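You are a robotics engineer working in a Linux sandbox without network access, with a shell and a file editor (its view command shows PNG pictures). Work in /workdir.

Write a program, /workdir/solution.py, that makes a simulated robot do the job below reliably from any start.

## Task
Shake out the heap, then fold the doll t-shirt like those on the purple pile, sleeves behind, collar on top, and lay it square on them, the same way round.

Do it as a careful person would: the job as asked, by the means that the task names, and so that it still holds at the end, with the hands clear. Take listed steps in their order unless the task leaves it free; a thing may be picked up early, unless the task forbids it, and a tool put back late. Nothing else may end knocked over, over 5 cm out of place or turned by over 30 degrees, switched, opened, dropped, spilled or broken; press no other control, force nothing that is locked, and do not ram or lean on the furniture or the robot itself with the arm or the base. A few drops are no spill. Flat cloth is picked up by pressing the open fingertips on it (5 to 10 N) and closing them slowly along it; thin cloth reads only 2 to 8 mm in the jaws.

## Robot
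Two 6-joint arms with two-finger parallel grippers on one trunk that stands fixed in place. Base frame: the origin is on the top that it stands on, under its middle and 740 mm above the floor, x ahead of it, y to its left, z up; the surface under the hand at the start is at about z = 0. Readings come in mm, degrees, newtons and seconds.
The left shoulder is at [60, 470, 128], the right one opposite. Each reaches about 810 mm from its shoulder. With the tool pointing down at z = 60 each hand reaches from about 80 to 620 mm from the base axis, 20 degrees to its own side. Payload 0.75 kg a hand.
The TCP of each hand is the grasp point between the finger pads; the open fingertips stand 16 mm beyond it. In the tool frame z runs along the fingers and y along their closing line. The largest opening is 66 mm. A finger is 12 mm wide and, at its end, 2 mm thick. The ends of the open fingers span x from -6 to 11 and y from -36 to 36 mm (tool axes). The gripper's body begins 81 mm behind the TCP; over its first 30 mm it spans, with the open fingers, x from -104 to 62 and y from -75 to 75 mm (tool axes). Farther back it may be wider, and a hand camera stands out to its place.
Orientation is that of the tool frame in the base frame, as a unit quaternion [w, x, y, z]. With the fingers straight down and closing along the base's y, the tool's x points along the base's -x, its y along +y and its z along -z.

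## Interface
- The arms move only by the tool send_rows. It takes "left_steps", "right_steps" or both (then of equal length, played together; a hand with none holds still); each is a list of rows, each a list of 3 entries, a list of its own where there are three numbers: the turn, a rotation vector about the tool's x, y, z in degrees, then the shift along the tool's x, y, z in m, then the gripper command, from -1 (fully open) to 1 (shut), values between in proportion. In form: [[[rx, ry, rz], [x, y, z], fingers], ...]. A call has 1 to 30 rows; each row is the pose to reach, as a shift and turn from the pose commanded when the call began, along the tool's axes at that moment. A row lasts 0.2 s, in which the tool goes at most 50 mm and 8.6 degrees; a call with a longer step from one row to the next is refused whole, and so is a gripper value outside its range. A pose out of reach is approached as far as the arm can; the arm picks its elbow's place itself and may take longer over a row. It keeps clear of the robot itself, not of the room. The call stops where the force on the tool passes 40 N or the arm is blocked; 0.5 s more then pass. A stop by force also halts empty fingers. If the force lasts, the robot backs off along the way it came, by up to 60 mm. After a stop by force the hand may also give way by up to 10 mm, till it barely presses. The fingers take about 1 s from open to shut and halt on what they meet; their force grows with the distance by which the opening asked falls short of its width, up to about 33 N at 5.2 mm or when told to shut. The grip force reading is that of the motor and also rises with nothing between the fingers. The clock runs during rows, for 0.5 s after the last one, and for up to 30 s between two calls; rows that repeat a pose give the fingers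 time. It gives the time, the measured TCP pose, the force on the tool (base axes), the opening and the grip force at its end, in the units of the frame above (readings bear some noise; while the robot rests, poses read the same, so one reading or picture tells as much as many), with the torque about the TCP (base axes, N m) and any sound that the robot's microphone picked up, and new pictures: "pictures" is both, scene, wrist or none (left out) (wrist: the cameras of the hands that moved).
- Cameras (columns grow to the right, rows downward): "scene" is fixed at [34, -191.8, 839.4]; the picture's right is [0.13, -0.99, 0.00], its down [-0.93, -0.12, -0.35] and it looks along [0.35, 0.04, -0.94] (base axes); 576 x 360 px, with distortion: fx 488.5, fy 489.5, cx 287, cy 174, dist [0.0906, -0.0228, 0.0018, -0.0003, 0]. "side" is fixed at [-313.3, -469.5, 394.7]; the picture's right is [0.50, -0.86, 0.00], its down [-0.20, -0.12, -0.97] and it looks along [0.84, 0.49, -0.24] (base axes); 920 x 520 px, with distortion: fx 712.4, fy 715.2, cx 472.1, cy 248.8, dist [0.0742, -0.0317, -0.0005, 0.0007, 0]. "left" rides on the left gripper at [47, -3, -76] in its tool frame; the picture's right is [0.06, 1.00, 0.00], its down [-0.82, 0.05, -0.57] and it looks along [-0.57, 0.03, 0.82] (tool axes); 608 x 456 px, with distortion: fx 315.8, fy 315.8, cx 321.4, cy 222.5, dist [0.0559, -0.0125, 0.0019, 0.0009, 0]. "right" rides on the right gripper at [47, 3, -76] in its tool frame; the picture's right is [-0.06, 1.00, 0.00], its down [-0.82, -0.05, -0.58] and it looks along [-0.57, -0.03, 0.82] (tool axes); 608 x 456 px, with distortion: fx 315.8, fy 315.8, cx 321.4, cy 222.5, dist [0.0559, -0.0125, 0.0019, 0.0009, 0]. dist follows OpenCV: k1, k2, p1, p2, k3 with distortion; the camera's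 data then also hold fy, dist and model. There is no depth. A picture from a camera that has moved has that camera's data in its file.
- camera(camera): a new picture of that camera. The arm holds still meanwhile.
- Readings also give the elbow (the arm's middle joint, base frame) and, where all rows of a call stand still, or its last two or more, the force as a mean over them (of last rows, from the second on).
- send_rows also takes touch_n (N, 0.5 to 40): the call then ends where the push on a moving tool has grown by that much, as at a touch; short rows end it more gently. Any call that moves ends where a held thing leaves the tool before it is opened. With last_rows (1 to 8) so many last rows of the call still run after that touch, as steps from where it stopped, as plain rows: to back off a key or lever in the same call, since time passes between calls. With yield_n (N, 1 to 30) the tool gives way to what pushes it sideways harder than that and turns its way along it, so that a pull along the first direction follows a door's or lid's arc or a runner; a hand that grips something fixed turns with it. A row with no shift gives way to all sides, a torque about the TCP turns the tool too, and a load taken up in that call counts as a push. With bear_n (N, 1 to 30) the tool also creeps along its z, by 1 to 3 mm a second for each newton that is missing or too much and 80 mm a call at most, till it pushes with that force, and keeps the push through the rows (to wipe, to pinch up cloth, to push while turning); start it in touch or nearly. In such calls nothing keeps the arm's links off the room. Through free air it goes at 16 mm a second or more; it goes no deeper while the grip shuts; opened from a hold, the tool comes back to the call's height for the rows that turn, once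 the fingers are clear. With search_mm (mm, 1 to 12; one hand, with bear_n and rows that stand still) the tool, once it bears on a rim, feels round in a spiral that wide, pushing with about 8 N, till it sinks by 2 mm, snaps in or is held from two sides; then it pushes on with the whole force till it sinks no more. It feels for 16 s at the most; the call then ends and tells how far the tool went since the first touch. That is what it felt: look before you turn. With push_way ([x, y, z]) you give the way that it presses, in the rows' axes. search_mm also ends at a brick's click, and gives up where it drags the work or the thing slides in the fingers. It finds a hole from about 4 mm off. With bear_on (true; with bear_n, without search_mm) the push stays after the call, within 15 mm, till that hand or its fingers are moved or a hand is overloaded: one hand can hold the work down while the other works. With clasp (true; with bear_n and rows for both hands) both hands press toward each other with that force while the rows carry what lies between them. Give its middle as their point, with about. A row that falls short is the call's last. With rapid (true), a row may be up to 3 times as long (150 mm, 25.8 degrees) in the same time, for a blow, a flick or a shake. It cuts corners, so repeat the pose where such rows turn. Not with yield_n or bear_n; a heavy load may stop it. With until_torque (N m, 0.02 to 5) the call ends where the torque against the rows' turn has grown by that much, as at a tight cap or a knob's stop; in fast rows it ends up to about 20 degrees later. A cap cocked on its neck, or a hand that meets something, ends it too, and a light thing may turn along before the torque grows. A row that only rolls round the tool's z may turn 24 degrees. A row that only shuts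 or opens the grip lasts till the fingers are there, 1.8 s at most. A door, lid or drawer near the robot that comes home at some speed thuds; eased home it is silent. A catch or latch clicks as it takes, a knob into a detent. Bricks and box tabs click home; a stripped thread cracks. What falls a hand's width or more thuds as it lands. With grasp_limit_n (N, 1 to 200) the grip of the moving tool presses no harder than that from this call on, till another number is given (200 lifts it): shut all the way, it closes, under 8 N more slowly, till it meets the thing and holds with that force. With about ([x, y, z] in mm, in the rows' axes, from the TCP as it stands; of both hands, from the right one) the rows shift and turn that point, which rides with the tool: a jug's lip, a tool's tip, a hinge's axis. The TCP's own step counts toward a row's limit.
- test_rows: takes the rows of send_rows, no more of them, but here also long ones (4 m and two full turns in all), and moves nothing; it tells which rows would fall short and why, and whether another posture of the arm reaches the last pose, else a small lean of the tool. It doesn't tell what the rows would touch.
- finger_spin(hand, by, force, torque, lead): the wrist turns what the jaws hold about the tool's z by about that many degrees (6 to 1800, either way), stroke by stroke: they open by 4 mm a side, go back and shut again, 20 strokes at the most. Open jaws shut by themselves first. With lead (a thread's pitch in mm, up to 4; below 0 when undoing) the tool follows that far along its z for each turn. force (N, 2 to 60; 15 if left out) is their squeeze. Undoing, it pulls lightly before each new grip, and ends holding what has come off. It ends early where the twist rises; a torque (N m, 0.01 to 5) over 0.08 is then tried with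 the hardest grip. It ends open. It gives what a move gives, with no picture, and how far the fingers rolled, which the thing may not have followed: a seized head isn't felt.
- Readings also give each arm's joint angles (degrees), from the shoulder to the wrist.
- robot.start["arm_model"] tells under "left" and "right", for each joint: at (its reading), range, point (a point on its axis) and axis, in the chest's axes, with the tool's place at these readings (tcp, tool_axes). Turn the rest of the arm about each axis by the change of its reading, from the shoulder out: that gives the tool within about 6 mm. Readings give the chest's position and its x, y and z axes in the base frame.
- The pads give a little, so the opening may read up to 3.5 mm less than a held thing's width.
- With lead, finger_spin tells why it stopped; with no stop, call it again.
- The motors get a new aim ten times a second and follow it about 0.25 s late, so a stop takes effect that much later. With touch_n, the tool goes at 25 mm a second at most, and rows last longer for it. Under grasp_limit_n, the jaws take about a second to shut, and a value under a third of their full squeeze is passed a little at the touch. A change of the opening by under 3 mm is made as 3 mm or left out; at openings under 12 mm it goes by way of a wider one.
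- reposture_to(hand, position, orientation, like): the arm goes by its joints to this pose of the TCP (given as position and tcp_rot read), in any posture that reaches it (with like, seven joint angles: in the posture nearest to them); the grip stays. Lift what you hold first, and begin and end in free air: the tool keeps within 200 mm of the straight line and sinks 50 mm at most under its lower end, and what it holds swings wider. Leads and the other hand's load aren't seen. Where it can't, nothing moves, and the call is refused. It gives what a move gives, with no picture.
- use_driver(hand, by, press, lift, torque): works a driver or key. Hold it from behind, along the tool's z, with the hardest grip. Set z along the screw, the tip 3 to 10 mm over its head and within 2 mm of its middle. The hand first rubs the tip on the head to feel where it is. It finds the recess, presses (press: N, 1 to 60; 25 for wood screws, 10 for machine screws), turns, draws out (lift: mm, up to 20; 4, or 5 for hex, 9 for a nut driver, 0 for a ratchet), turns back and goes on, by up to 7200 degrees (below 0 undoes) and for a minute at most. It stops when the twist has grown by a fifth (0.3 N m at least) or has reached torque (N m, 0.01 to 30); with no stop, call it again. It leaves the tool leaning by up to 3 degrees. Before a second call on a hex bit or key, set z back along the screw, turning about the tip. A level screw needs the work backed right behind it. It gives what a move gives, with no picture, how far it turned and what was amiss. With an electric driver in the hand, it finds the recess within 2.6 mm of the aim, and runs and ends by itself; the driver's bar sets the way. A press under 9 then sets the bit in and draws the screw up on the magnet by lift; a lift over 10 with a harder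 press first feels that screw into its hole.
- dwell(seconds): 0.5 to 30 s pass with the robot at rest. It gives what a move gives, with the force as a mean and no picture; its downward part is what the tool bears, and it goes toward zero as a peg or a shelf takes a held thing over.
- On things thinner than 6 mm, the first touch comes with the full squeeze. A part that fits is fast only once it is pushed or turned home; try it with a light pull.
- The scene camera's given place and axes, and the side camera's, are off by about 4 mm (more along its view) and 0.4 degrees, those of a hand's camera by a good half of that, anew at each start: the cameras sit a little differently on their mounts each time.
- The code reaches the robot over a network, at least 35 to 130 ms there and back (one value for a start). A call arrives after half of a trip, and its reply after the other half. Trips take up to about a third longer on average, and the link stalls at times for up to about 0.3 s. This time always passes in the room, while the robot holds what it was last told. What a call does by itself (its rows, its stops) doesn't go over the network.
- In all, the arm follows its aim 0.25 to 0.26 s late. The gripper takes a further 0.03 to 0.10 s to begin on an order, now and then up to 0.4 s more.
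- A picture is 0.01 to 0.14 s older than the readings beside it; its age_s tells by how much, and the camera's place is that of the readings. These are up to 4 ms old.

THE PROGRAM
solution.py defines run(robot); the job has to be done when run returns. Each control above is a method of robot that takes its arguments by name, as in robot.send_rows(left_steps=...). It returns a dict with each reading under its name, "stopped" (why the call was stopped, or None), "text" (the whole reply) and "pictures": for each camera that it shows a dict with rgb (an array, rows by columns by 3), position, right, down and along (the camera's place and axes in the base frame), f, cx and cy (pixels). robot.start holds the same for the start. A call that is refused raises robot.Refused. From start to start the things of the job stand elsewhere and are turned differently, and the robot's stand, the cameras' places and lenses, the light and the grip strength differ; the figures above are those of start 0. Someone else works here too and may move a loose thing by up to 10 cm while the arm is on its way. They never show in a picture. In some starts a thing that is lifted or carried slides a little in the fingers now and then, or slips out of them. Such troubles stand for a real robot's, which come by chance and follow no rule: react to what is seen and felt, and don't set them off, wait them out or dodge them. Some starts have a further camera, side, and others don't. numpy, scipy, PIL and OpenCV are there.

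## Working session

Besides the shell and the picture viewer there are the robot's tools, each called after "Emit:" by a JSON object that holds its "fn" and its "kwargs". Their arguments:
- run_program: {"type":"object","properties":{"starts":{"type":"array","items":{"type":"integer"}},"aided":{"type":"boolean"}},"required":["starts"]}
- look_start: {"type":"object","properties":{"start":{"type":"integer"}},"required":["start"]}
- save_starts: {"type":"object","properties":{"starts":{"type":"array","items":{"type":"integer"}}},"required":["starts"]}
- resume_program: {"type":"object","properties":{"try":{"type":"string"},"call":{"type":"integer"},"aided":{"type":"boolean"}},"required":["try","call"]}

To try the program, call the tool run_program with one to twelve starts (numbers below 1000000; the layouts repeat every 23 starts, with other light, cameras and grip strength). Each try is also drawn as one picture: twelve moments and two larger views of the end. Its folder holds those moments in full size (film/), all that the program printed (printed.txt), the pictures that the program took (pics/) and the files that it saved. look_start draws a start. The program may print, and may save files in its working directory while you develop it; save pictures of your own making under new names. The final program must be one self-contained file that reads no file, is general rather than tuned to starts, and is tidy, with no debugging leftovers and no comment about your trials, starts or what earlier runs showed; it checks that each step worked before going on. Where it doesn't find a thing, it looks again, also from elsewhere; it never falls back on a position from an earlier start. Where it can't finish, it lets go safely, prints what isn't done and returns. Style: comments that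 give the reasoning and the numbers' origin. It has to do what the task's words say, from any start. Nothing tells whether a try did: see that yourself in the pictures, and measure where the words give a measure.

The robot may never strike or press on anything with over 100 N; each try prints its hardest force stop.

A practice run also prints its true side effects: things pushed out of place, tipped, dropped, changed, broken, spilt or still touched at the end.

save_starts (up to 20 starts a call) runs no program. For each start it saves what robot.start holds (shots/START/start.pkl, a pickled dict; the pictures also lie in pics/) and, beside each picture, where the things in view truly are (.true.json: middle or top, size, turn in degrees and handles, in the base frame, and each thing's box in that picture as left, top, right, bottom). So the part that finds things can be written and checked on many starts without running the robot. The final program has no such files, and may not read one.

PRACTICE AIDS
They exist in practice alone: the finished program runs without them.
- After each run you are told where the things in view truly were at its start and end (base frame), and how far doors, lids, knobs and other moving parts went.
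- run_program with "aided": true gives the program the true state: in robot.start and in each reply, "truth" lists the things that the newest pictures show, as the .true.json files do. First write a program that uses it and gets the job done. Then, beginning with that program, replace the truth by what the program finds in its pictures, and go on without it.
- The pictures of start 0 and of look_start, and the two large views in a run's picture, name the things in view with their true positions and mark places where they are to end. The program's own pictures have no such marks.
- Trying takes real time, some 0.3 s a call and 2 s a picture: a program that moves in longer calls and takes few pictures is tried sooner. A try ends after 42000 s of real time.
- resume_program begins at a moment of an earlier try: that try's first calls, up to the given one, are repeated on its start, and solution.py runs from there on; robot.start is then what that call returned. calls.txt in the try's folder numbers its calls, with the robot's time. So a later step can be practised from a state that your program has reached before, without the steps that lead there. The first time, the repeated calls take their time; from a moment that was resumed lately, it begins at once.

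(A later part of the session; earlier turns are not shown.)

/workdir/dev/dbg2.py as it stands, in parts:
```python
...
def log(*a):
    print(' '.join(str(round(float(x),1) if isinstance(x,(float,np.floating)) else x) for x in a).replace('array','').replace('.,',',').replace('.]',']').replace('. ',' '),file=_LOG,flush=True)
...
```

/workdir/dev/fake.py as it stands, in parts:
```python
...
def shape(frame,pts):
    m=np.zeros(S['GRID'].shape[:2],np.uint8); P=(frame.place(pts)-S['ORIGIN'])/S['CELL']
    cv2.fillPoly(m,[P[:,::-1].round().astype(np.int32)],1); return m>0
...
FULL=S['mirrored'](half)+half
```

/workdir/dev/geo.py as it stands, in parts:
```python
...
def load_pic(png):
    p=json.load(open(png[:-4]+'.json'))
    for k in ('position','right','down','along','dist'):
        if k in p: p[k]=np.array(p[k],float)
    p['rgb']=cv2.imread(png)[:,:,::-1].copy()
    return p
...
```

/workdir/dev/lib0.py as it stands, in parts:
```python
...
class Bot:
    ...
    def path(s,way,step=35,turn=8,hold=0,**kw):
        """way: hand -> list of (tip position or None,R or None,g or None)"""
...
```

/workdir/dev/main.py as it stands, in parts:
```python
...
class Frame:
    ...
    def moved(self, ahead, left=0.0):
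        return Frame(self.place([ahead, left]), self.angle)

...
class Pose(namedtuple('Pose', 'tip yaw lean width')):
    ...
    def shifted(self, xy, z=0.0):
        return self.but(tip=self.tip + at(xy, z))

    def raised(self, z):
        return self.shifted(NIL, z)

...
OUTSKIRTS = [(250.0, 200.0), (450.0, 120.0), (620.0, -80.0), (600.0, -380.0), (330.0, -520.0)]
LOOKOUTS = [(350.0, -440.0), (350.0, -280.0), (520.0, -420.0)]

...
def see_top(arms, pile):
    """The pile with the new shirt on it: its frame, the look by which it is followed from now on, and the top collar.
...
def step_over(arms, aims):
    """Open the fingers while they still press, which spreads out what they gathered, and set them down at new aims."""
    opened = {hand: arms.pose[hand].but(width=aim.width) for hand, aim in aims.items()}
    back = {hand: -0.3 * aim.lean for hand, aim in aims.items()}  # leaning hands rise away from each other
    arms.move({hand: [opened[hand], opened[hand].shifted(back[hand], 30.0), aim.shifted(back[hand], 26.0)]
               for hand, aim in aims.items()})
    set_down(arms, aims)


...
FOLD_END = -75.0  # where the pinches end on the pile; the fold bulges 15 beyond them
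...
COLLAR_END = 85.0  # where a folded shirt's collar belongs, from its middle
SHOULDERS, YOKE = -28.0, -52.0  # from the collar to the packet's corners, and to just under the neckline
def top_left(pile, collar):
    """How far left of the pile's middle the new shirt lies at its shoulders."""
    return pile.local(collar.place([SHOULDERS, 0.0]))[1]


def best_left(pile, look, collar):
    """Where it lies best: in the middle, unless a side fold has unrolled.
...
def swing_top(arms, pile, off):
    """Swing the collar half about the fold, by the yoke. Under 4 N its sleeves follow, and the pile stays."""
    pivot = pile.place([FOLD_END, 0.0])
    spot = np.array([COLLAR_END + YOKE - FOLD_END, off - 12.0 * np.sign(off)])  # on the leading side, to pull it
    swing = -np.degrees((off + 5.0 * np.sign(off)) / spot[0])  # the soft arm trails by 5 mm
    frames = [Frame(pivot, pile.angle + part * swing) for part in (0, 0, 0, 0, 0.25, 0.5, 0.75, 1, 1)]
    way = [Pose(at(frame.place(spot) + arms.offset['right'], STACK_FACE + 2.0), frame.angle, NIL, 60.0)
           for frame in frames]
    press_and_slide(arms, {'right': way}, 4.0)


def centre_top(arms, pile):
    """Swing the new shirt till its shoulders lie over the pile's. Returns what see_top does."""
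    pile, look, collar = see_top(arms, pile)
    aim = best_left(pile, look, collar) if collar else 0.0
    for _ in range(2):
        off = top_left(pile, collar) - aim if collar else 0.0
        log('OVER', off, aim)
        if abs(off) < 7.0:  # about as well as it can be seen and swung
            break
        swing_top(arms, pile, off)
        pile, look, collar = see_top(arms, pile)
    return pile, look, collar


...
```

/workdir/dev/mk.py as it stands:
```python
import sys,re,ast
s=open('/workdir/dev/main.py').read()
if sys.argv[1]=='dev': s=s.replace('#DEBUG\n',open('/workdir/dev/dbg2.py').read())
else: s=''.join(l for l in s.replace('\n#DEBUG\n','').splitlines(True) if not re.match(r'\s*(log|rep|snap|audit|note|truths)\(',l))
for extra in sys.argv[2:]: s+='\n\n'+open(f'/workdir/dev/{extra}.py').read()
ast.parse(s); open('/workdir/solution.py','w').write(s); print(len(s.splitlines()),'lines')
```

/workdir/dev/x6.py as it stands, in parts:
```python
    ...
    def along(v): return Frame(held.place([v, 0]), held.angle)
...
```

View /workdir/view/a.png

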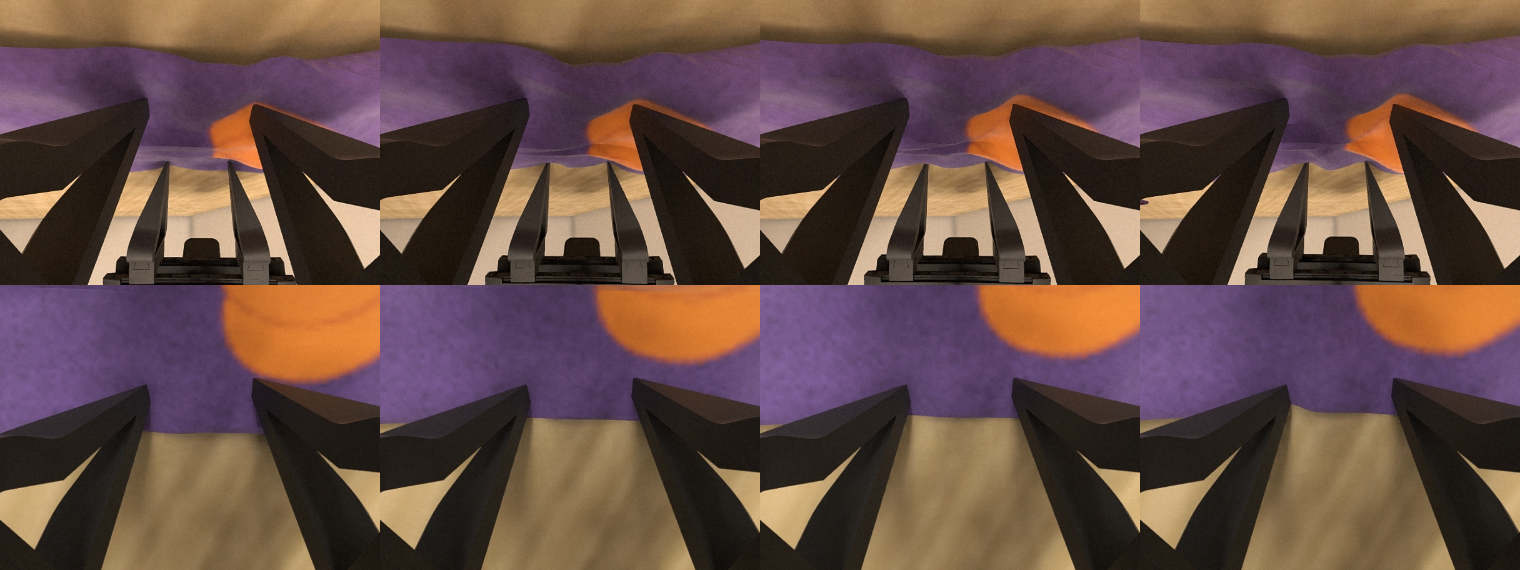

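```bash
cd /workdir; cat > dev/gauge.py <<'E'
import sys,glob,re,numpy as np
for f in sorted(sum([glob.glob(f'/workdir/runs/{r}_start*/log.txt') for r in sys.argv[1].split(',')],[])):
    L=open(f).read().split('\n'); out=f.split('/')[-2].replace('_start',':').ljust(8)
    for h in ('left','right'):
        g=[[float(x) for x in re.findall(r'-?\d+\.?\d*',l)] for l in L if l.startswith(' gauge '+h)]
        if not g: continue
        out+=f' {h[0].upper()} z{g[0][6]:4.0f} at '+' '.join(f'{x[0]:.0f},{x[1]:.0f}' for x in g).ljust(26)+' off '+' '.join(f'{x[2]:.0f},{x[3]:.0f}' for x in g).ljust(28)
    t=[l for l in L if l.startswith('TOP')]; st=[l for l in L if l.startswith('STEER')]
    print(out,st[0][6:20] if st else '')
E
python3 dev/gauge.py 040,041,042,043; cat dev/dbg2.py
```

```text
040:200  L z   9 at 11,44 3,39                 off -3,-4 -2,-4                  R z   9 at -8,-47 -1,-44 -0,-42 -5,-45 off 8,-7 6,-9 5,-13 6,-13        [ 97 -19  -5] 
040:201  L z  11 at 3,45                       off -10,-6                       R z   3 at -4,-48                     off -17,-6                       [102 -19  -3] 
040:202  L z   4 at 13,50 4,41 4,42            off -4,2 -4,4 -4,6               R z   8 at -1,-54                     off -4,-5                        [97  4  3] 2.9
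040:203  L z  13 at 4,38 4,38 3,39 3,45        off -1,5 1,7 1,9 1,10            R z   8 at -1,-50                     off -3,-11                       [106 -17  -3] 
040:204  L z   6 at 7,50 5,42                  off 0,-5 -1,-6                   R z   3 at 1,-50 -0,-47 -2,-49        off 5,-10 4,-11 3,-12            [ 98 -20   1] 
040:205  L z  16 at -2,39 1,46                 off -1,5 1,0                     R z   8 at -3,-51                     off -4,3                         [ 95 -18   3] 
040:206  L z   5 at 3,47                       off 1,8                          R z   4 at -0,-57 1,-49 -2,-51        off -2,-5 -3,-9 -4,-11           [101 -12   0] 
040:207  L z   4 at 12,43 3,44                 off -1,11 -2,13                  R z   7 at -4,-52                     off -5,6                         [99 13 -2] 3.7
040:208  L z   7 at 13,39 1,38 2,40            off -3,7 -1,7 -1,9               R z   0 at -4,-50                     off 1,-0                         [107 -15  -3] 
040:209  L z  10 at -2,42 7,41 8,39 8,42       off 2,1 -1,-1 -4,2 -8,2          R z   4 at -1,-46 1,-48 1,-51 1,-50   off -2,-4 -4,-4 -8,1 -12,2       [96 -4  1] 3.8
040:210  L z   4 at 26,43 9,40 7,42 5,43       off -20,11 -24,13 -27,16 -29,17  R z  -1 at 1,-55 0,-50 0,-51 -1,-52   off -13,-1 -17,0 -19,1 -21,2     [94  9  1] 2.8
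040:211  L z   8 at 12,41 7,39 1,38            off -12,3 -12,2 -10,4            R z   7 at 0,-48 -3,-45               off -15,-2 -17,-3                [ 96 -19  -1] 
041:127  L z  10 at -1,45 2,43                 off 4,3 4,1                      R z  -1 at 0,-54 0,-47 0,-48 -0,-49   off -6,-1 -7,-3 -10,-4 -12,-5    [98  5  1] 3.3
041:13   L z  14 at -3,37 5,41                 off 1,-0 -1,-5                   R z   0 at -1,-48 2,-44 0,-44 1,-44   off -3,-0 -5,-3 -8,-4 -12,-6     [ 98 -46  -9] 
041:133  L z   3 at 3,43                       off 6,5                          R z   9 at -5,-48                     off 5,-9                         [96  5  7] 3.1
041:154  L z   8 at 21,38 -0,39 5,40           off -17,6 -12,5 -14,5            R z   9 at -2,-46                     off -6,-2                        [100  -5  -3] 
041:16   L z   8 at 12,56 3,52                 off -14,-13 -11,-19              R z   8 at 0,-54 -4,-50               off -7,-14 -6,-15                [105 -12   1] 
041:17   L z  11 at -1,41 1,46                 off 9,10 10,8                    R z   3 at -4,-51                     off 1,-1                         [97  2  2] 3.4
041:200  L z   9 at 9,47 3,40                  off -3,-5 -3,-6                  R z   8 at -7,-47 -0,-46 -2,-46       off 7,-8 6,-10 5,-12             [ 94 -31   1] 
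041:203  L z  12 at 6,38 3,41                  off -1,3 -0,2                    R z   7 at -2,-49                     off -2,-11                       [106 -17  -3] 
041:205  L z  16 at -7,43 1,45                 off 3,4 6,1                      R z   8 at -5,-49                     off -2,1                         [101 -20 -10] 
041:209  L z  10 at -2,43 5,40                 off 2,0 2,0                      R z   4 at -1,-51                     off -2,-2                        [101   1   1] 
041:212  L z   9 at 11,42 7,38 2,37            off -15,1 -18,4 -17,7            R z   8 at 3,-46 -2,-48               off -8,8 -9,10                   [ 90 -14   5] 
041:213  L z   4 at 1,46                       off 5,12                         R z   7 at -5,-56                     off 7,1                          [88 29  9] 3.6
042:215  L z  10 at 18,38 -5,40 8,39 -0,38     off -18,-6 -8,-6 -13,-7 -13,-4   R z   6 at -1,-47                     off -11,-11                      [101 -31  -8] 
042:216  L z  10 at -1,49 2,47                 off 8,6 8,4                      R z   1 at -4,-54                     off 3,0                          [92 10  1] 4.4
042:217  L z   6 at 7,55 4,48                  off -2,-11 -1,-10                R z  12 at -7,-54 -3,-55              off 11,-8 12,-9                  [110  -6   2] 
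042:218  L z   6 at -3,46 5,40                 off 11,2 9,3                     R z  12 at -0,-50 -3,-51              off 19,-5 18,-4                  [103 -30  -4] 
042:219  L z  10 at 4,40                       off -6,7                         R z  -1 at 4,-54 -3,-46               off -17,2 -18,-1                 [103  -8   2] 
042:220  L z  13 at -2,45 3,42                 off -10,-7 -9,-11                R z  -0 at 1,-46 -2,-47               off -10,4 -10,4                  [107 -11  -2] 
042:221  L z   9 at 21,43 4,41 7,42 4,45       off -13,8 -12,11 -14,15 -14,15   R z   7 at -1,-53                     off 2,9                          [103  -5  -3] 
042:222  L z  16 at 7,41 1,43                  off -11,5 -7,1                   R z   7 at -2,-45                     off -2,6                         [ 95 -24   2] 
042:223  L z  10 at 18,36 3,39                 off -19,1 -16,-2                 R z   8 at -1,-43                     off -13,-10                      [103 -30 -10] 
042:224  L z  11 at 8,40 8,41 6,40 6,42        off -9,5 -12,5 -14,6 -17,7       R z   3 at 1,-48 -1,-49 2,-47 2,-49   off -13,4 -16,4 -19,3 -24,3      [ 95 -28  -8] 
042:225  L z   3 at 5,44                       off 4,9                          R z   8 at -3,-51                     off -3,2                         [97  4  1] 2.9
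043:226  L z  13 at 5,40 4,45                  off -4,9 -2,7                    R z   7 at -1,-49                     off -9,-1                        [105 -27 -12] 
043:227  L z   6 at 8,41 7,40 3,45             off -9,6 -11,9 -11,10            R z   3 at -0,-53 -2,-50              off -14,-2 -16,-3                [96  3  1] 2.4
043:228  L z  16 at 4,31 6,31 6,30 6,30        off -4,11 -6,16 -9,26 -11,34     R z   9 at 0,-47 1,-55 -0,-56 0,-58   off -3,4 -6,13 -10,21 -12,31     [96 31  5] 2.0
043:229  L z   6 at 6,44 2,41 4,45             off 4,11 3,17 3,19               R z   4 at -1,-54                     off -5,7                         [102  21   1] 
043:230  L z   4 at 0,39 2,39                  off 6,3 6,3                      R z   8 at -6,-47 1,-46 -3,-47        off -1,-10 -1,-11 -3,-12         [97 13  5] 3.1
043:231  L z   8 at 10,46 2,42                 off 1,3 2,2                      R z   1 at -4,-50                     off 2,-2                         [ 99 -14  -1] 
043:232  
043:233  L z   4 at 11,45 4,37                 off -6,-5 -6,-4                  R z  -2 at -2,-50                     off -6,-8                        [95  5  0] 4.2
043:234  L z   7 at 16,42 2,43                 off -9,6 -6,5                    R z   7 at -4,-47                     off -13,-2                       [98 -5 -4] 3.9
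043:235  L z   8 at 17,37 4,39                 off -15,9 -12,9                  R z   8 at 0,-50 -5,-51               off -4,9 -2,11                   [103   2  -7] 
043:236  L z   4 at 11,41 -1,34 7,39 4,41      off -4,5 -1,7 -3,10 -3,10        R z   8 at -2,-47                     off -4,-3                        [96 14  5] 3.6
043:237  L z   4 at 10,43 5,40                 off -10,0 -10,-1                 R z   5 at 2,-49 -1,-46               off -15,-9 -17,-10               [102  -3   1] 
np.set_printoptions(precision=0,suppress=True,linewidth=220)
_LOG=open('log.txt','w')
def log(*a):
    print(' '.join(str(round(float(x),1) if isinstance(x,(float,np.floating)) else x) for x in a).replace('array','').replace('.,',',').replace('.]',']').replace('. ',' '),file=_LOG,flush=True)
def things(A):
    T=A.reading.get('truth') or []
    return T.get('things',T) if isinstance(T,dict) else T
def truths(A,tag,rel=None):
    T=things(A)
    P=sorted([t for t in T if 'folded' in t['name']],key=lambda t:-t['centre'][2]); P=[Frame(t['centre'][:2],t['yaw']+90) for t in P]
    if tag==' rel':
        if rel is not None and P: log('  true rel',[rel.miss(p) for p in P])
        return
    for t in T:
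        if 'purple' in t['name']:
            if tag=='LOOK': log(tag,'oc',np.array(t['own_corners']).astype(int).tolist(),'neck',np.array(t['neck']).astype(int).tolist(),'open',t['lies_open']*100,'top',t['top_z'])
            elif P:
                f=P[0]; L=lambda q:np.c_[f.local(np.array(q)[:,:2]),np.array(q)[:,2]].round().astype(int).tolist()
                log(tag,'pile',f.origin,f.angle,'lower',[f.miss(p) for p in P[1:]],'corners',L(t['corners']),'oc',L(t['own_corners']),'neck',L([t['neck']]),'centre',L([t['centre']]),'top',t['top_z'],{k:v for k,v in t.items() if k not in('name','centre','corners','top_z','own_corners','neck','box')})
            else: log(tag,t)
def rep(A,tag,hands=('left','right')):
    s=f"{tag} t={A.reading['time']:.1f}"
    for h in hands:
        p=A.measured(h).tip; s+=f" | {h[0]} {p.round().astype(int)} e={(p-A.pose[h].tip).round().astype(int)} w={A.width(h)}"
    log(s)
def snap(A,cam='side'):
    if cam in A.robot.start['pictures']: A.picture(cam)
def note(reply):
    for l in reply['text'].split('\n'):
        if l.strip() and not l.startswith(('time','left_','right_','chest','pictures','left joints','right joints','stops so')): log('   TEXT',l[:60],np.array(reply.get('right_contact_force',0)),np.array(reply.get('right_position',0)))
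def audit(A,rows):
    n=len(next(iter(rows.values())))
    P=[{h:rows[h][k] if h in rows else A.pose[h] for h in HANDS} for k in range(n)]
    c=[clearance(p['left'],p['right']) for p in P]; k=int(np.argmin(c))
    if c[k]<20: log('   NEAR',c[k],P[k]['left'].tip,P[k]['right'].tip)
    for h in rows:
        for name,f,lim in (('STRAIN',lambda p:strain(h,p),3),('ROOM',lambda p:-room(h,p),-2),('ROLL',lambda p:abs(wrist_angles(h,p)[1]),155)):
            p=max(rows[h],key=f)
            if f(p)>lim: log('   '+name,h,f(p),p.tip,p.yaw,p.lean)
PILES=[(313,-485,22),(398,-467,-22),(263,-432,6),(301,-444,8),(339,-481,-14),(325,-430,-2),(392,-432,-15),(437,-415,38),(375,-488,-17),(410,-411,29),(377,-479,-22),(390,-464,-21),(347,-470,11),(430,-455,25),(405,-473,-30),(336,-401,6),(386,-427,-27),(312,-421,-8),(418,-426,10),(444,-480,28),(371,-375,-20),(393,-377,-19),(307,-406,24)]
```

```bash
cd /workdir; grep -h '^END' runs/042_start*/log.txt | cut -c1-330; cat dev/endrel.py; python3 dev/endrel.py 042
```

```text
END pile [ 381 -485] -21.0 lower [([ 2, -9,  4])] corners [[-84, -76, 58], [83, -76, 50], [67, 75, 56], [-96, 53, 48]] oc [[53, 56, 47], [53, -40, 49], [27, 24, 45], [22, -28, 50]] neck [[87, -2, 42]] centre [[-11, -7, 52]] top 74.0 {'lies_open': 0.3}
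END pile [ 406 -410] 21.0 lower [([3, 7, 2])] corners [[-91, 66, 62], [-88, -76, 58], [85, -75, 58], [67, 89, 42]] oc [[48, 29, 49], [41, -42, 49], [27, 27, 51], [39, -24, 51]] neck [[88, -3, 42]] centre [[-11, -3, 52]] top 72.0 {'lies_open': 0.32}
END pile [ 379 -463] -9.0 lower [([ 5, -9, -3])] corners [[-90, -81, 54], [69, -107, 42], [55, 89, 46], [-80, 70, 56]] oc [[63, 62, 49], [64, -45, 49], [33, 1, 45], [15, -29, 56]] neck [[85, -24, 43]] centre [[-7, -10, 50]] top 71.0 {'lies_open': 0.33}
END pile [ 402 -458] -16.0 lower [([ 2, -9, -2])] corners [[-86, -80, 56], [79, -78, 61], [53, 85, 51], [-96, 67, 52]] oc [[49, 67, 47], [53, -18, 49], [29, 34, 45], [25, -23, 54]] neck [[78, -14, 42]] centre [[-14, -2, 52]] top 71.0 {'lies_open': 0.3}
END pile [ 356 -464] 3.0 lower [([4, 2, 0])] corners [[-90, 60, 57], [-85, -75, 58], [76, -72, 67], [56, 80, 51]] oc [[62, 27, 47], [52, -40, 49], [33, 18, 48], [25, -30, 53]] neck [[76, -3, 42]] centre [[-13, -8, 53]] top 74.0 {'lies_open': 0.29}
END pile [ 416 -451] 22.0 lower [([2, 3, 2])] corners [[-79, 57, 52], [-80, -75, 48], [88, -71, 55], [67, 75, 60]] oc [[58, 36, 46], [62, -23, 47], [2, 14, 56], [27, 8, 57]] neck [[88, 3, 42]] centre [[-9, -5, 54]] top 75.0 {'lies_open': 0.27}
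END pile [ 399 -467] -27.0 lower [([-1, -7,  2])] corners [[-93, -78, 48], [69, -91, 63], [76, 65, 49], [-89, 68, 61]] oc [[58, 21, 50], [45, -53, 49], [35, 8, 47], [10, -29, 49]] neck [[81, -11, 42]] centre [[-14, -10, 51]] top 70.0 {'lies_open': 0.31}
END pile [ 339 -395] 8.0 lower [([-1,  3,  0])] corners [[-91, 56, 57], [-86, -78, 58], [65, -87, 48], [74, 74, 48]] oc [[50, 15, 49], [41, -33, 50], [21, -26, 64], [23, 0, 49]] neck [[81, -3, 42]] centre [[-14, -6, 53]] top 75.0 {'lies_open': 0.29}
END pile [ 388 -419] -29.0 lower [([-5, -7,  4])] corners [[-79, -80, 66], [83, -71, 54], [69, 68, 50], [-97, 57, 52]] oc [[52, 48, 47], [58, -14, 51], [21, 9, 45], [12, -19, 52]] neck [[83, -5, 43]] centre [[-13, -5, 53]] top 72.0 {'lies_open': 0.29}
END pile [ 315 -425] -13.0 lower [([ 3, -9,  0])] corners [[-98, -80, 48], [65, -80, 55], [60, 71, 51], [-104, 67, 53]] oc [[40, 37, 47], [37, -31, 49], [22, 21, 46], [10, -30, 53]] neck [[70, -5, 42]] centre [[-26, -5, 52]] top 70.0 {'lies_open': 0.3}
END pile [ 414 -424] 12.0 lower [([3, 3, 1])] corners [[-90, 69, 55], [-101, -70, 53], [51, -107, 44], [66, 74, 49]] oc [[62, 16, 50], [47, -58, 49], [43, -10, 47], [13, -41, 54]] neck [[73, -3, 45]] centre [[-17, -11, 50]] top 69.0 {'lies_open': 0.3}
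"""endrel.py run... : true packet against the true pile shirts: when held, laid and at the end"""
import sys,glob,re,numpy as np
n=lambda s:[float(x) for x in re.findall(r'-?\d+\.?\d*',s)]
for run in sys.argv[1:]:
  for d in sorted(glob.glob(f'/workdir/runs/{run}_start*')):
    L=open(d+'/log.txt').read().split('\n'); out=d.split('start')[1]
    m=[i for i,l in enumerate(L) if l.startswith('MID')]
    if not m: continue
    m=m[-1]; out+=' mid '+re.sub(r'[(),]| +(?= )','',L[m+1][11:] if 'true rel' in L[m+1] else '')
    for tag in ('LAID','END'):
        l=[l for l in L if l.startswith(tag)]
        if not l or "{'name'" in l[0][:12]: out+=f' | {tag} -'; continue
        l=l[0]; c,neck,ce=(np.array(eval(l[l.index(a)+len(a):l.index(b)])) for a,b in (('corners ',' oc'),(' neck ',' centre'),(' centre ',' top')))
        c=np.array(sorted(c[:,:2].tolist(),key=lambda q:(q[0]>0,q[1])))
        low=n(l[l.index('lower'):l.index('corners')])
        out+=f' | {tag} c {ce[0,:2]} fold {c[:2,0].mean():.0f} {c[:2,1]} sh {c[2:,1]} neck {neck[0,:2]} low {np.array(low).astype(int)}'
    print(re.sub(r' +',' ',out).replace('[ ','['))
215 mid [[-12 -8 -4] [1 -8 1]] | LAID - | END c [-11 -7] fold -90 [-76 53] sh [-76 75] neck [87 -2] low [2 -9 4]
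216 mid [[-8 3 -3] [9 4 1]] | LAID - | END c [-11 -3] fold -90 [-76 66] sh [-75 89] neck [88 -3] low [3 7 2]
217 mid [[-2 -10 -1] [2 -12 -1]] | LAID - | END c [-7 -10] fold -85 [-81 70] sh [-107 89] neck [85 -24] low [5 -9 -3]
218 mid [[14 -4 0] [16 -7 0]] | LAID - | END c [-14 -2] fold -91 [-80 67] sh [-78 85] neck [78 -14] low [2 -9 -2]
219 mid [[-16 -4 -4] [-6 -4 -2]] | LAID - | END c [-13 -8] fold -88 [-75 60] sh [-72 80] neck [76 -3] low [4 2 0]
220 mid [[-22 -1 -2] [-4 -0 1]] | LAID - | END c [-9 -5] fold -80 [-75 57] sh [-71 75] neck [88 3] low [2 3 2]
221 mid [[6 8 0] [11 8 -1]] | LAID - | END c [-14 -10] fold -91 [-78 68] sh [-91 65] neck [81 -11] low [-1 -7 2]
222 mid [[-8 1 -2] [4 -2 0]] | LAID - | END c [-14 -6] fold -88 [-78 56] sh [-87 74] neck [81 -3] low [-1 3 0]
223 mid [[-18 -7 -5] [-7 -7 -1]] | LAID - | END c [-13 -5] fold -88 [-80 57] sh [-71 68] neck [83 -5] low [-5 -7 4]
224 mid [[-10 3 -2] [-2 1 0]] | LAID - | END c [-26 -5] fold -101 [-80 67] sh [-80 71] neck [70 -5] low [3 -9 0]
225 mid [[-2 2 0] [1 2 0]] | LAID - | END c [-17 -11] fold -96 [-70 69] sh [-107 74] neck [73 -3] low [3 3 1]
```

```bash
cd /workdir; for f in runs/0{38,39,40,41,42,43}_start*/log.txt; do n=$(grep -c '^TOP' $f); if [ $n -ge 2 ]; then echo "$(echo $f | sed 's/runs.//;s/_start/:/;s/.log.txt//') $(grep -E '^(TOP|OVER)' $f | sed -E 's/(TOP \[[^]]*\] [0-9.]+).*/\1/' | tr '\n' ' ')"; fi; done; cat dev/dry.py | head -80
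```

```text
038:104 TOP [90 20 11] 2.0 OVER 14.4 TOP [89  4  5] 1.8 OVER 11.8 TOP [88  1  4] 2.2 
038:107 TOP [ 92 -23  -5] 3.2 OVER -16.3 TOP [96 -6  1] 3.3 OVER -7.1 TOP [96 -6  1] 3.4 
038:126 TOP [ 94 -19  -2] 2.0 OVER -16.2 TOP [ 94 -14  -1] 1.8 OVER -13.4 TOP [ 95 -10   0] 1.8 
038:127 TOP [80 23 11] 3.1 OVER 14.5 TOP [81  7  5] 2.5 OVER -5.6 
038:145 TOP [80  5  3] 2.3 OVER 7.9 TOP [81  3  3] 2.2 OVER 6.7 
038:150 TOP [84  8  6] 2.3 OVER 9.4 TOP [84  7  6] 2.5 OVER 8.6 TOP [84  1  4] 2.8 
039:13 TOP [92  2  7] 4.3 OVER 10.9 TOP [ 93 -15   1] 4.2 OVER 6.5 
039:14 TOP [ 86 -19  -7] 2.1 OVER -19.5 TOP [88  2  0] 2.0 OVER -5.7 
039:16 TOP [ 83 -22  -3] 4.2 OVER -18.3 TOP [84  1  5] 3.3 OVER -3.6 
039:21 TOP [ 91 -19  -2] 4.3 OVER -21.2 TOP [96 -2  3] 4.4 OVER -5.1 
039:22 TOP [78 10  1] 2.0 OVER -10.0 TOP [79 12  1] 2.3 OVER -6.9 
039:23 TOP [79  4  1] 2.2 OVER 10.6 TOP [ 77 -15  -5] 2.4 OVER -2.7 
040:200 TOP [ 95 -15   1] 2.6 OVER -15.9 TOP [95 -5  4] 2.1 OVER -7.5 TOP [95 -1  5] 2.5 
040:201 TOP [82 -7  1] 2.1 OVER -9.8 TOP [84 -1  3] 1.8 OVER -3.5 
040:203 TOP [85 -7 -1] 3.2 OVER -8.5 TOP [85  0  1] 3.3 OVER -0.7 
040:209 TOP [ 84 -10  -2] 3.1 OVER -7.8 TOP [85 -0  2] 2.9 OVER -2.1 
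041:13 TOP [ 89 -34  -6] 3.8 OVER -23.0 TOP [89 -4  4] 3.1 OVER -4.8 
041:154 TOP [87 -7 -2] 2.3 OVER -8.1 TOP [89  1  1] 2.1 OVER -0.2 
041:16 TOP [90 -9  1] 3.6 OVER -14.9 TOP [87 11  8] 3.7 OVER 3.7 
041:200 TOP [87 -7  1] 2.3 OVER -12.3 TOP [87 10  7] 2.0 OVER 0.0 
041:203 TOP [ 92 -15  -3] 3.9 OVER -9.3 TOP [92 -8 -1] 3.5 OVER -5.3 
041:205 TOP [91 -9 -2] 1.8 OVER -11.1 TOP [91 -2  0] 1.9 OVER -2.9 
042:215 TOP [ 88 -16  -1] 2.1 TOP [ 86 -14   0] 1.9 OVER -13.9 TOP [90  1  4] 2.1 OVER -3.1 
042:216 TOP [ 87 -14  -4] 2.2 TOP [ 82 -17  -6] 2.3 OVER -11.2 TOP [ 84 -10  -4] 2.6 OVER -6.2 
042:217 TOP [84 -2  3] 1.7 TOP [99 26 14] 2.3 OVER 19.9 TOP [87  2  6] 1.9 OVER 0.0 
042:218 TOP [ 84 -16  -1] 3.3 TOP [86  3  6] 2.8 OVER 0.0 
042:219 TOP [90 -2  2] 2.9 TOP [84 -1  2] 3.5 OVER -4.4 
042:220 TOP [ 86 -11   0] 3.0 TOP [84 -9  1] 1.6 OVER -9.3 TOP [84 -2  3] 1.6 OVER -3.4 
042:221 TOP [89 -3  0] 2.1 TOP [86 -0  1] 2.0 OVER -1.6 
042:222 TOP [92  1  0] 1.8 TOP [89  2  0] 2.2 OVER 2.0 
042:223 TOP [ 84 -11  -2] 1.8 TOP [85 -4  2] 2.0 OVER -3.0 
042:224 TOP [96  6  2] 2.3 TOP [89 -6 -2] 2.9 OVER -4.5 
042:225 TOP [85 -3 -1] 3.3 TOP [78  7  3] 3.2 OVER 0.0 
043:228 TOP [100  29   0] 3.5 OVER 29.5 0.0 TOP [107   9  -3] 3.8 OVER 10.1 0.0 TOP [108  11   0] 3.6 
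043:233 TOP [ 87 -10  -1] 2.2 OVER -12.6 3.2 TOP [87  4  4] 1.9 OVER -0.7 3.2 
043:234 TOP [92 -3  0] 2.2 OVER -8.7 6.1 TOP [94  9  4] 1.5 OVER 1.1 6.1 
043:235 TOP [92 -9 -3] 2.3 OVER -9.2 1.9 TOP [91  1  0] 2.3 OVER -0.6 1.9 
"""dry.py n...: kinematic dry run of main.py with stubbed perception"""
import sys,time,io; sys.path.insert(0,'/workdir/dev')
from fake import *
F=S['Frame']; G=S['GRID']; real=dict(S)
def go(n,seed=0):
    S.update(real); rng=np.random.default_rng(n+1000*seed); buf=io.StringIO(); S['_LOG']=buf
    P=S['PILES'][n%23]; W=dict(pile=F(P[:2],P[2]),stage='heap',f=F((345+rng.normal(0,6),98+rng.normal(0,6)),75+rng.normal(0,3)),L=338)
    def poly():
        st=W['stage']
        if st in('pleat','flat'): return [(a if a>-200 else -W['L'],b) for a,b in FULL]
        strip=[(-9,18),(0,41),(-22,78),(-338,75)]
        return S['mirrored'](half if st=='x' else strip)+(half if st=='one' else strip)
    class V:
        def __init__(s,mask,h):
            s.cloth=s.purple=mask; s.wood=~mask; s.known=s.inside=np.ones_like(mask); s.orange=mask; s.height=h; s.camera=np.array([34,-190,840.])
    def see_shirt(arms,pile,spots=(),height=5.):
        if W['stage']=='heap':
            S['park'](arms); v=S['View'](arms.picture('scene'),3.,hidden=S['footprint'](pile,20.)); return S['Sight'](v,S['purple_things'](v)[0])
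        S['park'](arms); m=shape(W['f'],poly()); return S['Sight'](V(m,height),m)
    def after(name,fn):
        def w(*a,**k):
            r=real[name](*a,**k); fn(r,*a); return r
        S[name]=w
    after('shake_out',lambda *a:W.update(stage='pleat',L=240))
    after('smooth',lambda *a:W.update(stage='flat',L=334))
    after('tuck',lambda r,arms,sight,shirt:W.update(stage='one' if len(shirt.open_sides)==2 else 'two'))
    def slid(r,arms,rows,*a):
        if W['stage']=='two': R=S['RUNWAY']; W['f']=F(R.origin+rng.normal(0,6,2),R.angle+rng.normal(0,2))
    after('press_and_slide',slid)
    def pushed(r,arms,pile,shift,turn,top):
        way=S['unit'](pile.angle+np.degrees(np.angle(shift))); p=W['pile']
        r=S['pushed'](F(p.origin+way*((pile.origin-p.origin)@way),pile.angle),shift,turn); W['pile']=F(r.origin+rng.normal(0,3,2),r.angle+rng.normal(0,2))
    after('push',pushed)
    def see_pile(arms,look,guess=None,hidden=None):
        S['park'](arms,aloft=True); return W['pile']
    S['waist_marks']=lambda view,waist,side: real['waist_marks'](view,waist,side)*[0,1] if isinstance(view,V) else np.array([0,side*75.-W['f'].local(waist.origin)[1]])+rng.normal(0,4,2)
    S.update(see_top=lambda arms,pile:(S['park'](arms,aloft=True),(W['pile'],S['PILE']._replace(face=60.,rim=np.array(S['PILE'].rim)),F(pile.place([88,rng.normal(0,9)]),pile.angle)))[1],see_shirt=see_shirt,see_pile=see_pile,offset_between=lambda *a:(rng.normal(0,4,2),1.0))
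    r=Fake(n); t=time.process_time(); S['run'](r)
    return r.t,time.process_time()-t,buf.getvalue()
if __name__=='__main__':
    for n in map(int,sys.argv[2:]):
        t,c,L=go(n); print('==',n,round(t),'s cpu',round(c))
        print(L if sys.argv[1]=='v' else '\n'.join(l for l in L.split('\n') if any(k in l for k in('NEAR','ROOM','STRAIN','ROLL','HALT','BROUGHT',' roll','plan'))))
```

```bash
cd /workdir; cat > dev/cover.py <<'E'
import sys; sys.path.insert(0,'/workdir/dev')
from fake import *
import json
sys.path.insert(0,'/workdir/dev'); from geo import load_pic
ref=load_pic('/workdir/runs/043_start232/pics/004_right.png')
free=(ref['rgb'].max(-1)>75).astype(np.uint8); free=cv2.erode(cv2.morphologyEx(free,cv2.MORPH_CLOSE,np.ones((9,9))),np.ones((5,5)))
class A:
    def move(s,w,**k): s.p=S['eased']('right',w['right'][0])
    def picture(s,h):
        R=s.p.axes; tcp=s.p.tip-16*R[:,2]
        return dict(ref,position=tcp+R@[47,3,-76],right=R@[-.06,1,0],down=R@[-.82,-.05,-.58],along=R@[-.57,-.03,.82])
def cover(spot,P):
    a=A(); pic=S['overlook'](a,'right',np.array(spot,float)); F=S['Frame'](P[:2],P[2]); pts=S['GRID'][S['footprint'](F,0)]
    u,v=S['project'](pic,np.c_[pts,np.full(len(pts),33.)]); ok=(u>=0)&(v>=0)&(u<607)&(v<455)
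    ok[ok]=free[v[ok].astype(int),u[ok].astype(int)]>0
    return ok.mean(),a.p
spots=eval(sys.argv[1])
for s in spots:
    c,p=cover(s,S['PILES'][0]); print(s,p.tip,p.yaw,p.lean,'strain',S['strain']('right',p),'room',S['room']('right',p))
for P in S['PILES']+[(230,-400,0),(220,-330,0),(300,-300,0),(500,-480,0)]: print(P,[round(cover(s,P)[0],2) for s in spots],'own',round(cover(P[:2],P)[0],2))
E
python3 dev/cover.py "[(350,-440),(260,-440),(230,-430),(350,-280),(520,-420),(250,-300)]"
```

```text
(350, -440) [ 319. -443.  210.] 5.9061411137705 [-15.  -2.] strain 0.0 room 111.97029746260768
(260, -440) [ 317. -431.  210.] 8.530765609948133 [-36.  -5.] strain 0.0 room 130.7141654362531
(230, -430) [ 313. -410.  210.] 13.240519915187205 [-35.  -8.] strain 0.0 room 142.50161720815902
(350, -280) [ 277. -328.  210.] 33.231711067979354 [-1. -1.] strain 0.0 room 103.35021240259408
(520, -420) [ 421. -431.  210.] 6.203447901691836 [1. 0.] strain 0.0 room 121.17711608922491
(250, -300) [ 254. -297.  210.] 41.82016988013577 [-19. -17.] strain 0.0 room 157.70287032309955
(313, -485, 22) [np.float64(0.95), np.float64(0.87), np.float64(0.79), np.float64(0.48), np.float64(0.07), np.float64(0.81)] own 0.99
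(398, -467, -22) [np.float64(0.95), np.float64(0.96), np.float64(0.81), np.float64(0.71), np.float64(0.6), np.float64(0.46)] own 1.0
(263, -432, 6) [np.float64(0.73), np.float64(1.0), np.float64(1.0), np.float64(0.39), np.float64(0.0), np.float64(0.81)] own 1.0
(301, -444, 8) [np.float64(0.97), np.float64(1.0), np.float64(0.95), np.float64(0.57), np.float64(0.01), np.float64(0.8)] own 1.0
(339, -481, -14) [np.float64(0.91), np.float64(0.85), np.float64(0.75), np.float64(0.61), np.float64(0.21), np.float64(0.77)] own 1.0
(325, -430, -2) [np.float64(1.0), np.float64(1.0), np.float64(0.99), np.float64(0.73), np.float64(0.16), np.float64(0.73)] own 1.0
(392, -432, -15) [np.float64(0.99), np.float64(1.0), np.float64(0.99), np.float64(0.73), np.float64(0.57), np.float64(0.43)] own 1.0
(437, -415, 38) [np.float64(1.0), np.float64(0.96), np.float64(0.97), np.float64(0.53), np.float64(0.87), np.float64(0.25)] own 0.99
(375, -488, -17) [np.float64(0.87), np.float64(0.82), np.float64(0.67), np.float64(0.67), np.float64(0.44), np.float64(0.61)] own 1.0
(410, -411, 29) [np.float64(1.0), np.float64(1.0), np.float64(1.0), np.float64(0.66), np.float64(0.7), np.float64(0.29)] own 1.0
(377, -479, -22) [np.float64(0.89), np.float64(0.88), np.float64(0.73), np.float64(0.7), np.float64(0.45), np.float64(0.59)] own 1.0
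(390, -464, -21) [np.float64(0.96), np.float64(0.97), np.float64(0.82), np.float64(0.72), np.float64(0.55), np.float64(0.49)] own 1.0
(347, -470, 11) [np.float64(0.97), np.float64(0.91), np.float64(0.79), np.float64(0.68), np.float64(0.28), np.float64(0.76)] own 1.0
(430, -455, 25) [np.float64(0.98), np.float64(0.98), np.float64(0.9), np.float64(0.58), np.float64(0.81), np.float64(0.31)] own 1.0
(405, -473, -30) [np.float64(0.93), np.float64(0.94), np.float64(0.79), np.float64(0.67), np.float64(0.66), np.float64(0.43)] own 0.99
(336, -401, 6) [np.float64(0.93), np.float64(0.96), np.float64(1.0), np.float64(0.84), np.float64(0.23), np.float64(0.66)] own 1.0
(386, -427, -27) [np.float64(0.97), np.float64(1.0), np.float64(0.98), np.float64(0.74), np.float64(0.54), np.float64(0.47)] own 0.98
(312, -421, -8) [np.float64(0.98), np.float64(0.98), np.float64(1.0), np.float64(0.71), np.float64(0.08), np.float64(0.76)] own 1.0
(418, -426, 10) [np.float64(1.0), np.float64(1.0), np.float64(0.99), np.float64(0.62), np.float64(0.73), np.float64(0.29)] own 1.0
(444, -480, 28) [np.float64(0.93), np.float64(0.9), np.float64(0.79), np.float64(0.53), np.float64(0.86), np.float64(0.28)] own 0.99
(371, -375, -20) [np.float64(0.83), np.float64(0.92), np.float64(0.98), np.float64(0.85), np.float64(0.45), np.float64(0.49)] own 0.97
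(393, -377, -19) [np.float64(0.84), np.float64(0.96), np.float64(1.0), np.float64(0.78), np.float64(0.59), np.float64(0.36)] own 0.98
(307, -406, 24) [np.float64(0.91), np.float64(0.95), np.float64(1.0), np.float64(0.71), np.float64(0.06), np.float64(0.78)] own 1.0
(230, -400, 0) [np.float64(0.54), np.float64(0.94), np.float64(0.98), np.float64(0.29), np.float64(0.0), np.float64(0.83)] own 0.99
(220, -330, 0) [np.float64(0.5), np.float64(0.81), np.float64(0.81), np.float64(0.48), np.float64(0.0), np.float64(0.97)] own 0.97
(300, -300, 0) [np.float64(0.68), np.float64(0.48), np.float64(0.55), np.float64(0.96), np.float64(0.02), np.float64(0.91)] own 0.97
(500, -480, 0) [np.float64(0.99), np.float64(0.66), np.float64(0.57), np.float64(0.28), np.float64(0.89), np.float64(0.16)] own 1.0
```

```bash
cd /workdir; for f in runs/0{36,37,38,39,40,41,42,43}_start*/log.txt; do awk -v f=$f '/^PILE/{ if (NF<7 || $NF<0.66 || $(NF-1)>=7) {bad=1; print f, $0; next} else if (bad) {print "    ->", $0; getline; print "    ", $0; bad=0} }' $f; done | cut -c1-170 | head -60
```

```text
runs/040_start208/log.txt PILE
    -> PILE [ 274 -446] -4.0 3.0 1.0
       true rel [([-3, 10,  1]), ([ 3,  9, -2])]
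runs/043_start232/log.txt PILE [ 257 -420] -164.0 3.6 0.2
runs/043_start232/log.txt PILE
runs/043_start232/log.txt PILE
runs/043_start232/log.txt PILE
```

```bash
cd /workdir; cat > dev/seen.py <<'E'
"""seen.py : for each saved start, how much of pile / spread shirt / runway / stage the scene camera has in its picture"""
import sys,glob; sys.path.insert(0,'/workdir/dev')
from fake import *
F=S['Frame']
for n in sorted(int(d.split('/')[-1]) for d in glob.glob('/workdir/shots/*')):
    st=pickle.load(open(f'/workdir/shots/{n}/start.pkl','rb')); pic=st['pictures']['scene']; P=S['PILES'][n%23]
    def part(mask,z):
        pts=S['GRID'][mask]; u,v=S['project'](pic,np.c_[pts,np.full(len(pts),z)]); h,w=pic['rgb'].shape[:2]
        return ((u>=0)&(v>=0)&(u<w)&(v<h)).mean()
    r=[part(S['footprint'](F(P[:2],P[2]),0),33.),part(shape(S['SPREAD'],FULL),5.),part(shape(S['RUNWAY'],[(0,75),(0,-75),(-338,-75),(-338,75)]),5.),part(S['footprint'](S['RUNWAY'].moved(-452),10),60.)]
    if min(r)<0.97 and n>=int(sys.argv[1]): print(n,np.round(np.array(r)*100),np.round(pic['position']),pic['rgb'].shape,round(pic['f']))
E
python3 dev/seen.py 0
```

```text
9 [ 76. 100. 100. 100.] [  86.  110. 1049.] (360, 576, 3) 488
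15 [  8. 100.  80. 100.] [ 349. -224.  837.] (360, 576, 3) 488
17 [ 91. 100. 100. 100.] [ 166.   -5. 1096.] (360, 576, 3) 441
24 [ 96. 100. 100. 100.] [ -7. -98. 994.] (360, 576, 3) 488
25 [100.  86.  89. 100.] [254. -61. 889.] (360, 576, 3) 488
121 [100. 100.  95. 100.] [ 156.  182. 1064.] (360, 576, 3) 488
134 [ 39. 100. 100. 100.] [ 147.   66. 1052.] (360, 576, 3) 488
138 [ 86. 100. 100. 100.] [   8.   24. 1012.] (360, 576, 3) 488
152 [ 22. 100. 100. 100.] [ 129.   98. 1052.] (360, 576, 3) 488
153 [100. 100.  73. 100.] [171. -99. 857.] (360, 576, 3) 488
159 [100. 100.  59. 100.] [364. -92. 865.] (360, 576, 3) 488
```

Emit:
{"fn": "save_starts", "kwargs": {"starts": [240,241,242,243,244,245,246,247,248,249,250,251,252,253,254,255,256,257,258,259]}}

```text
shots/240: start.pkl, pics/000_scene.true.json, pics/000_right.true.json, pics/000_left.true.json, pics/000_side.true.json
shots/241: start.pkl, pics/000_scene.true.json, pics/000_right.true.json, pics/000_left.true.json, pics/000_side.true.json
shots/242: start.pkl, pics/000_scene.true.json, pics/000_right.true.json, pics/000_left.true.json, pics/000_side.true.json
shots/243: start.pkl, pics/000_scene.true.json, pics/000_right.true.json, pics/000_left.true.json, pics/000_side.true.json
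shots/244: start.pkl, pics/000_scene.true.json, pics/000_right.true.json, pics/000_left.true.json, pics/000_side.true.json
shots/245: start.pkl, pics/000_scene.true.json, pics/000_right.true.json, pics/000_left.true.json, pics/000_side.true.json
shots/246: start.pkl, pics/000_scene.true.json, pics/000_right.true.json, pics/000_left.true.json, pics/000_side.true.json
shots/247: start.pkl, pics/000_scene.true.json, pics/000_right.true.json, pics/000_left.true.json, pics/000_side.true.json
shots/248: start.pkl, pics/000_scene.true.json, pics/000_right.true.json, pics/000_left.true.json, pics/000_side.true.json
shots/249: start.pkl, pics/000_scene.true.json, pics/000_right.true.json, pics/000_left.true.json, pics/000_side.true.json
shots/250: start.pkl, pics/000_scene.true.json, pics/000_right.true.json, pics/000_left.true.json, pics/000_side.true.json
shots/251: start.pkl, pics/000_scene.true.json, pics/000_right.true.json, pics/000_left.true.json, pics/000_side.true.json
shots/252: start.pkl, pics/000_scene.true.json, pics/000_right.true.json, pics/000_left.true.json, pics/000_side.true.json
shots/253: start.pkl, pics/000_scene.true.json, pics/000_right.true.json, pics/000_left.true.json, pics/000_side.true.json
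shots/254: start.pkl, pics/000_scene.true.json, pics/000_right.true.json, pics/000_left.true.json, pics/000_side.true.json
shots/255: start.pkl, pics/000_scene.true.json, pics/000_right.true.json, pics/000_left.true.json, pics/000_side.true.json
shots/256: start.pkl, pics/000_scene.true.json, pics/000_right.true.json, pics/000_left.true.json, pics/000_side.true.json
shots/257: start.pkl, pics/000_scene.true.json, pics/000_right.true.json, pics/000_left.true.json, pics/000_side.true.json
shots/258: start.pkl, pics/000_scene.true.json, pics/000_right.true.json, pics/000_left.true.json, pics/000_side.true.json
shots/259: start.pkl, pics/000_scene.true.json, pics/000_right.true.json, pics/000_left.true.json, pics/000_side.true.json
```

```bash
cd /workdir; python3 dev/seen.py 240; python3 - <<'E'
p='/workdir/dev/main.py'; s=open(p).read()
def sub(a,b):
    global s
    assert s.count(a)==1,a
    s=s.replace(a,b)
sub("LOOKOUTS = [(350.0, -440.0), (350.0, -280.0), (520.0, -420.0)]","LOOKOUTS = [(260.0, -440.0), (440.0, -440.0), (300.0, -290.0)]")
sub('''    back = {hand: -0.3 * aim.lean for hand, aim in aims.items()}  # leaning hands rise away from each other
    arms.move({hand: [opened[hand], opened[hand].shifted(back[hand], 30.0), aim.shifted(back[hand], 26.0)]
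               for hand, aim in aims.items()})
''','''    back = {hand: -0.3 * aim.lean for hand, aim in aims.items()}  # leaning hands rise away from each other
    # An arm that sags by 30 mm has to rise this far, or its fingers drag the cloth along.
    arms.move({hand: [opened[hand], opened[hand].shifted(back[hand], 52.0), aim.raised(45.0)]
               for hand, aim in aims.items()})
''')
sub('''    swing = -np.degrees((off + 5.0 * np.sign(off)) / spot[0])  # the soft arm trails by 5 mm
''','''    # Arm and cloth trail by 8 mm. More than 12 degrees would put the fold out of square by more than is gained.
    swing = np.clip(-np.degrees((off + 8.0 * np.sign(off)) / (COLLAR_END + SHOULDERS - FOLD_END)), -12.0, 12.0)
''')
sub('''    aim = best_left(pile, look, collar) if collar else 0.0
    for _ in range(2):
        off = top_left(pile, collar) - aim if collar else 0.0
        log('OVER', off, aim)
        if abs(off) < 7.0:  # about as well as it can be seen and swung
            break
        swing_top(arms, pile, off)
        pile, look, collar = see_top(arms, pile)
    return pile, look, collar
''','''    off = top_left(pile, collar) - best_left(pile, look, collar) if collar else 0.0
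    log('OVER', off)
    if abs(off) < 7.0:  # about as well as it can be seen and swung
        return pile, look, collar
    swing_top(arms, pile, off)
    return see_top(arms, pile)
''')
open(p,'w').write(s)
E
python3 dev/mk.py dev; cat dev/dryall.sh; sh dev/dryall.sh 2>&1 | grep -v plan | cut -c1-120 | grep -E 'NEAR|ROOM|STRAIN|HALT|ROLL|Error|==' | sort | uniq -c | sort -rn | head -50
```

```text
241 [ 61. 100. 100.  91.] [ 176.  -52. 1041.] (360, 576, 3) 485
252 [100.  92.  29. 100.] [ 464. -165.  827.] (360, 576, 3) 488
255 [100. 100.  96. 100.] [ 142. -240.  866.] (360, 576, 3) 488
256 [100. 100.  94. 100.] [ 114. -121.  858.] (360, 576, 3) 488
1374 lines
seq 0 22 | xargs -P 2 -n 12 python3 /workdir/dev/dry.py q 2>&1 | awk '/^==/{printf "\n%s %s:",$2,$3;next}{printf "|%s",$0}' | sed -E 's/ +/ /g; s/plan [0-9.]+ //g; s/, /,/g; s/ends \[[^|]*//; s/BROUGHT[^|]*/B/g; s/(\([0-9],[0-9-]+,[0-9-]+\)),\([^]]*\]/\1/g; s/[][]//g; s/\| /|/g' | cut -c1-260
      1 8 247:|(2,97,7)|(1,267,37)|B|NEAR 15.1 489 -40 -5  510 -129 18|roll 7,8 |(3,82,6)|(3,220,-46)|B|The shirt lies folded on
      1 5 222:|(1,170,42)|(1,96,-13)|B|NEAR 13.1 455 -24 -5  494 -118 53|NEAR 19.0 455 -24 -5  494 -118 26|NEAR 14.2 455 -24 -5 
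      1 4 226:|NEAR 19.3 253 -87 18  396 -195 82|(2,58,-4)|(1,254,49)|B|NEAR 11.9 500 -43 -5  527 -138 53|NEAR 17.9 500 -43 -5  
      1 3 221:|(1,267,17)|B|NEAR 16.6 473 -22 -5  512 -108 18|NEAR 12.9 473 -22 -5  515 -114 47|NEAR 9.7 473 -22 -5  511 -113 53
      1 20 228:|(2,97,22)|(1,175,27)|B|NEAR 19.8 469 -27 -5  511 -126 53|NEAR 6.6 469 -27 -5  505 -114 53|NEAR 13.0 469 -27 -5  
      1 18 231:|(2,97,0)|(1,255,20)|B|NEAR 16.6 485 -19 -5  508 -119 53|NEAR 15.6 485 -19 -5  503 -118 53|roll 7,8 |(3,115,8)|(3
      1 17 229:|(1,159,42)|(1,79,-8)|B|NEAR 19.1 464 -16 -5  503 -116 53|roll 8,8 |(3,232,-32)|B|The shirt lies folded on the pi
      1 16 227:|NEAR 13.8 315 -45 18  462 -138 96|(2,97,29)|(1,214,27)|B|roll 8,8 |(3,192,-57)|(0,111,0)|B|The shirt lies folded
      1 13 209:|(1,192,28)|(1,152,-32)|B|NEAR 17.6 466 -13 -5  499 -113 53|roll 8,8 |(3,343,-2)|B|The shirt lies folded on the p
      1 10 236:|(2,115,17)|(1,300,31)|B|NEAR 18.9 462 -8 -5  496 -109 53|roll 4,8 |(3,162,12)|(3,214,-62)|B|The shirt lies folde
      1 0 233:|NEAR 19.7 329 -48 18  472 -150 99|(1,136,-10)|(1,172,14)|B|NEAR 10.2 470 -31 -5  507 -122 53|NEAR 16.3 470 -31 -5
```

```bash
cd /workdir; cat > dev/near.sh <<'E'
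seq 0 22 | xargs -P 2 -n 12 python3 /workdir/dev/dry.py q 2>&1 | awk '/^==/{if(n!="")printf "%s:%s ",n,m; n=$2;m=99} /NEAR/{if($2<m)m=$2} /HALT|Error|ROOM|STRAIN|ROLL/{printf "[%s %s] ",n,$0} END{print n":"m}'
E
sed -i 's/opened\[hand\].shifted(back\[hand\], 52.0), aim.raised(45.0)\]/opened[hand].shifted(back[hand], 52.0), aim.shifted(back[hand], 45.0)]/; s/back = {hand: -0.3 \* aim.lean/back = {hand: -0.45 * aim.lean/' dev/main.py; python3 dev/mk.py dev; sh dev/near.sh; cp dev/main.py /tmp/m.py; cp dev/main_043.py dev/main.py; python3 dev/mk.py dev; sh dev/near.sh; cp /tmp/m.py dev/main.py; python3 dev/mk.py dev
```

```text
1374 lines
12:99 13:99 14:99 15:99 16:13.8 17:99 18:99 19:99 20:13.0 21:99 22:99 0:16.1 1:99 2:99 3:15.9 4:17.1 5:19.0 6:99 7:99 8:15.1 9:99 10:99 11:99
1375 lines
12:99 13:99 14:99 15:99 16:13.8 17:99 18:99 19:99 20:13.0 21:99 22:99 0:16.1 1:99 2:99 3:15.9 4:17.1 5:19.0 6:99 7:99 8:15.1 9:99 10:99 11:99
1374 lines
```

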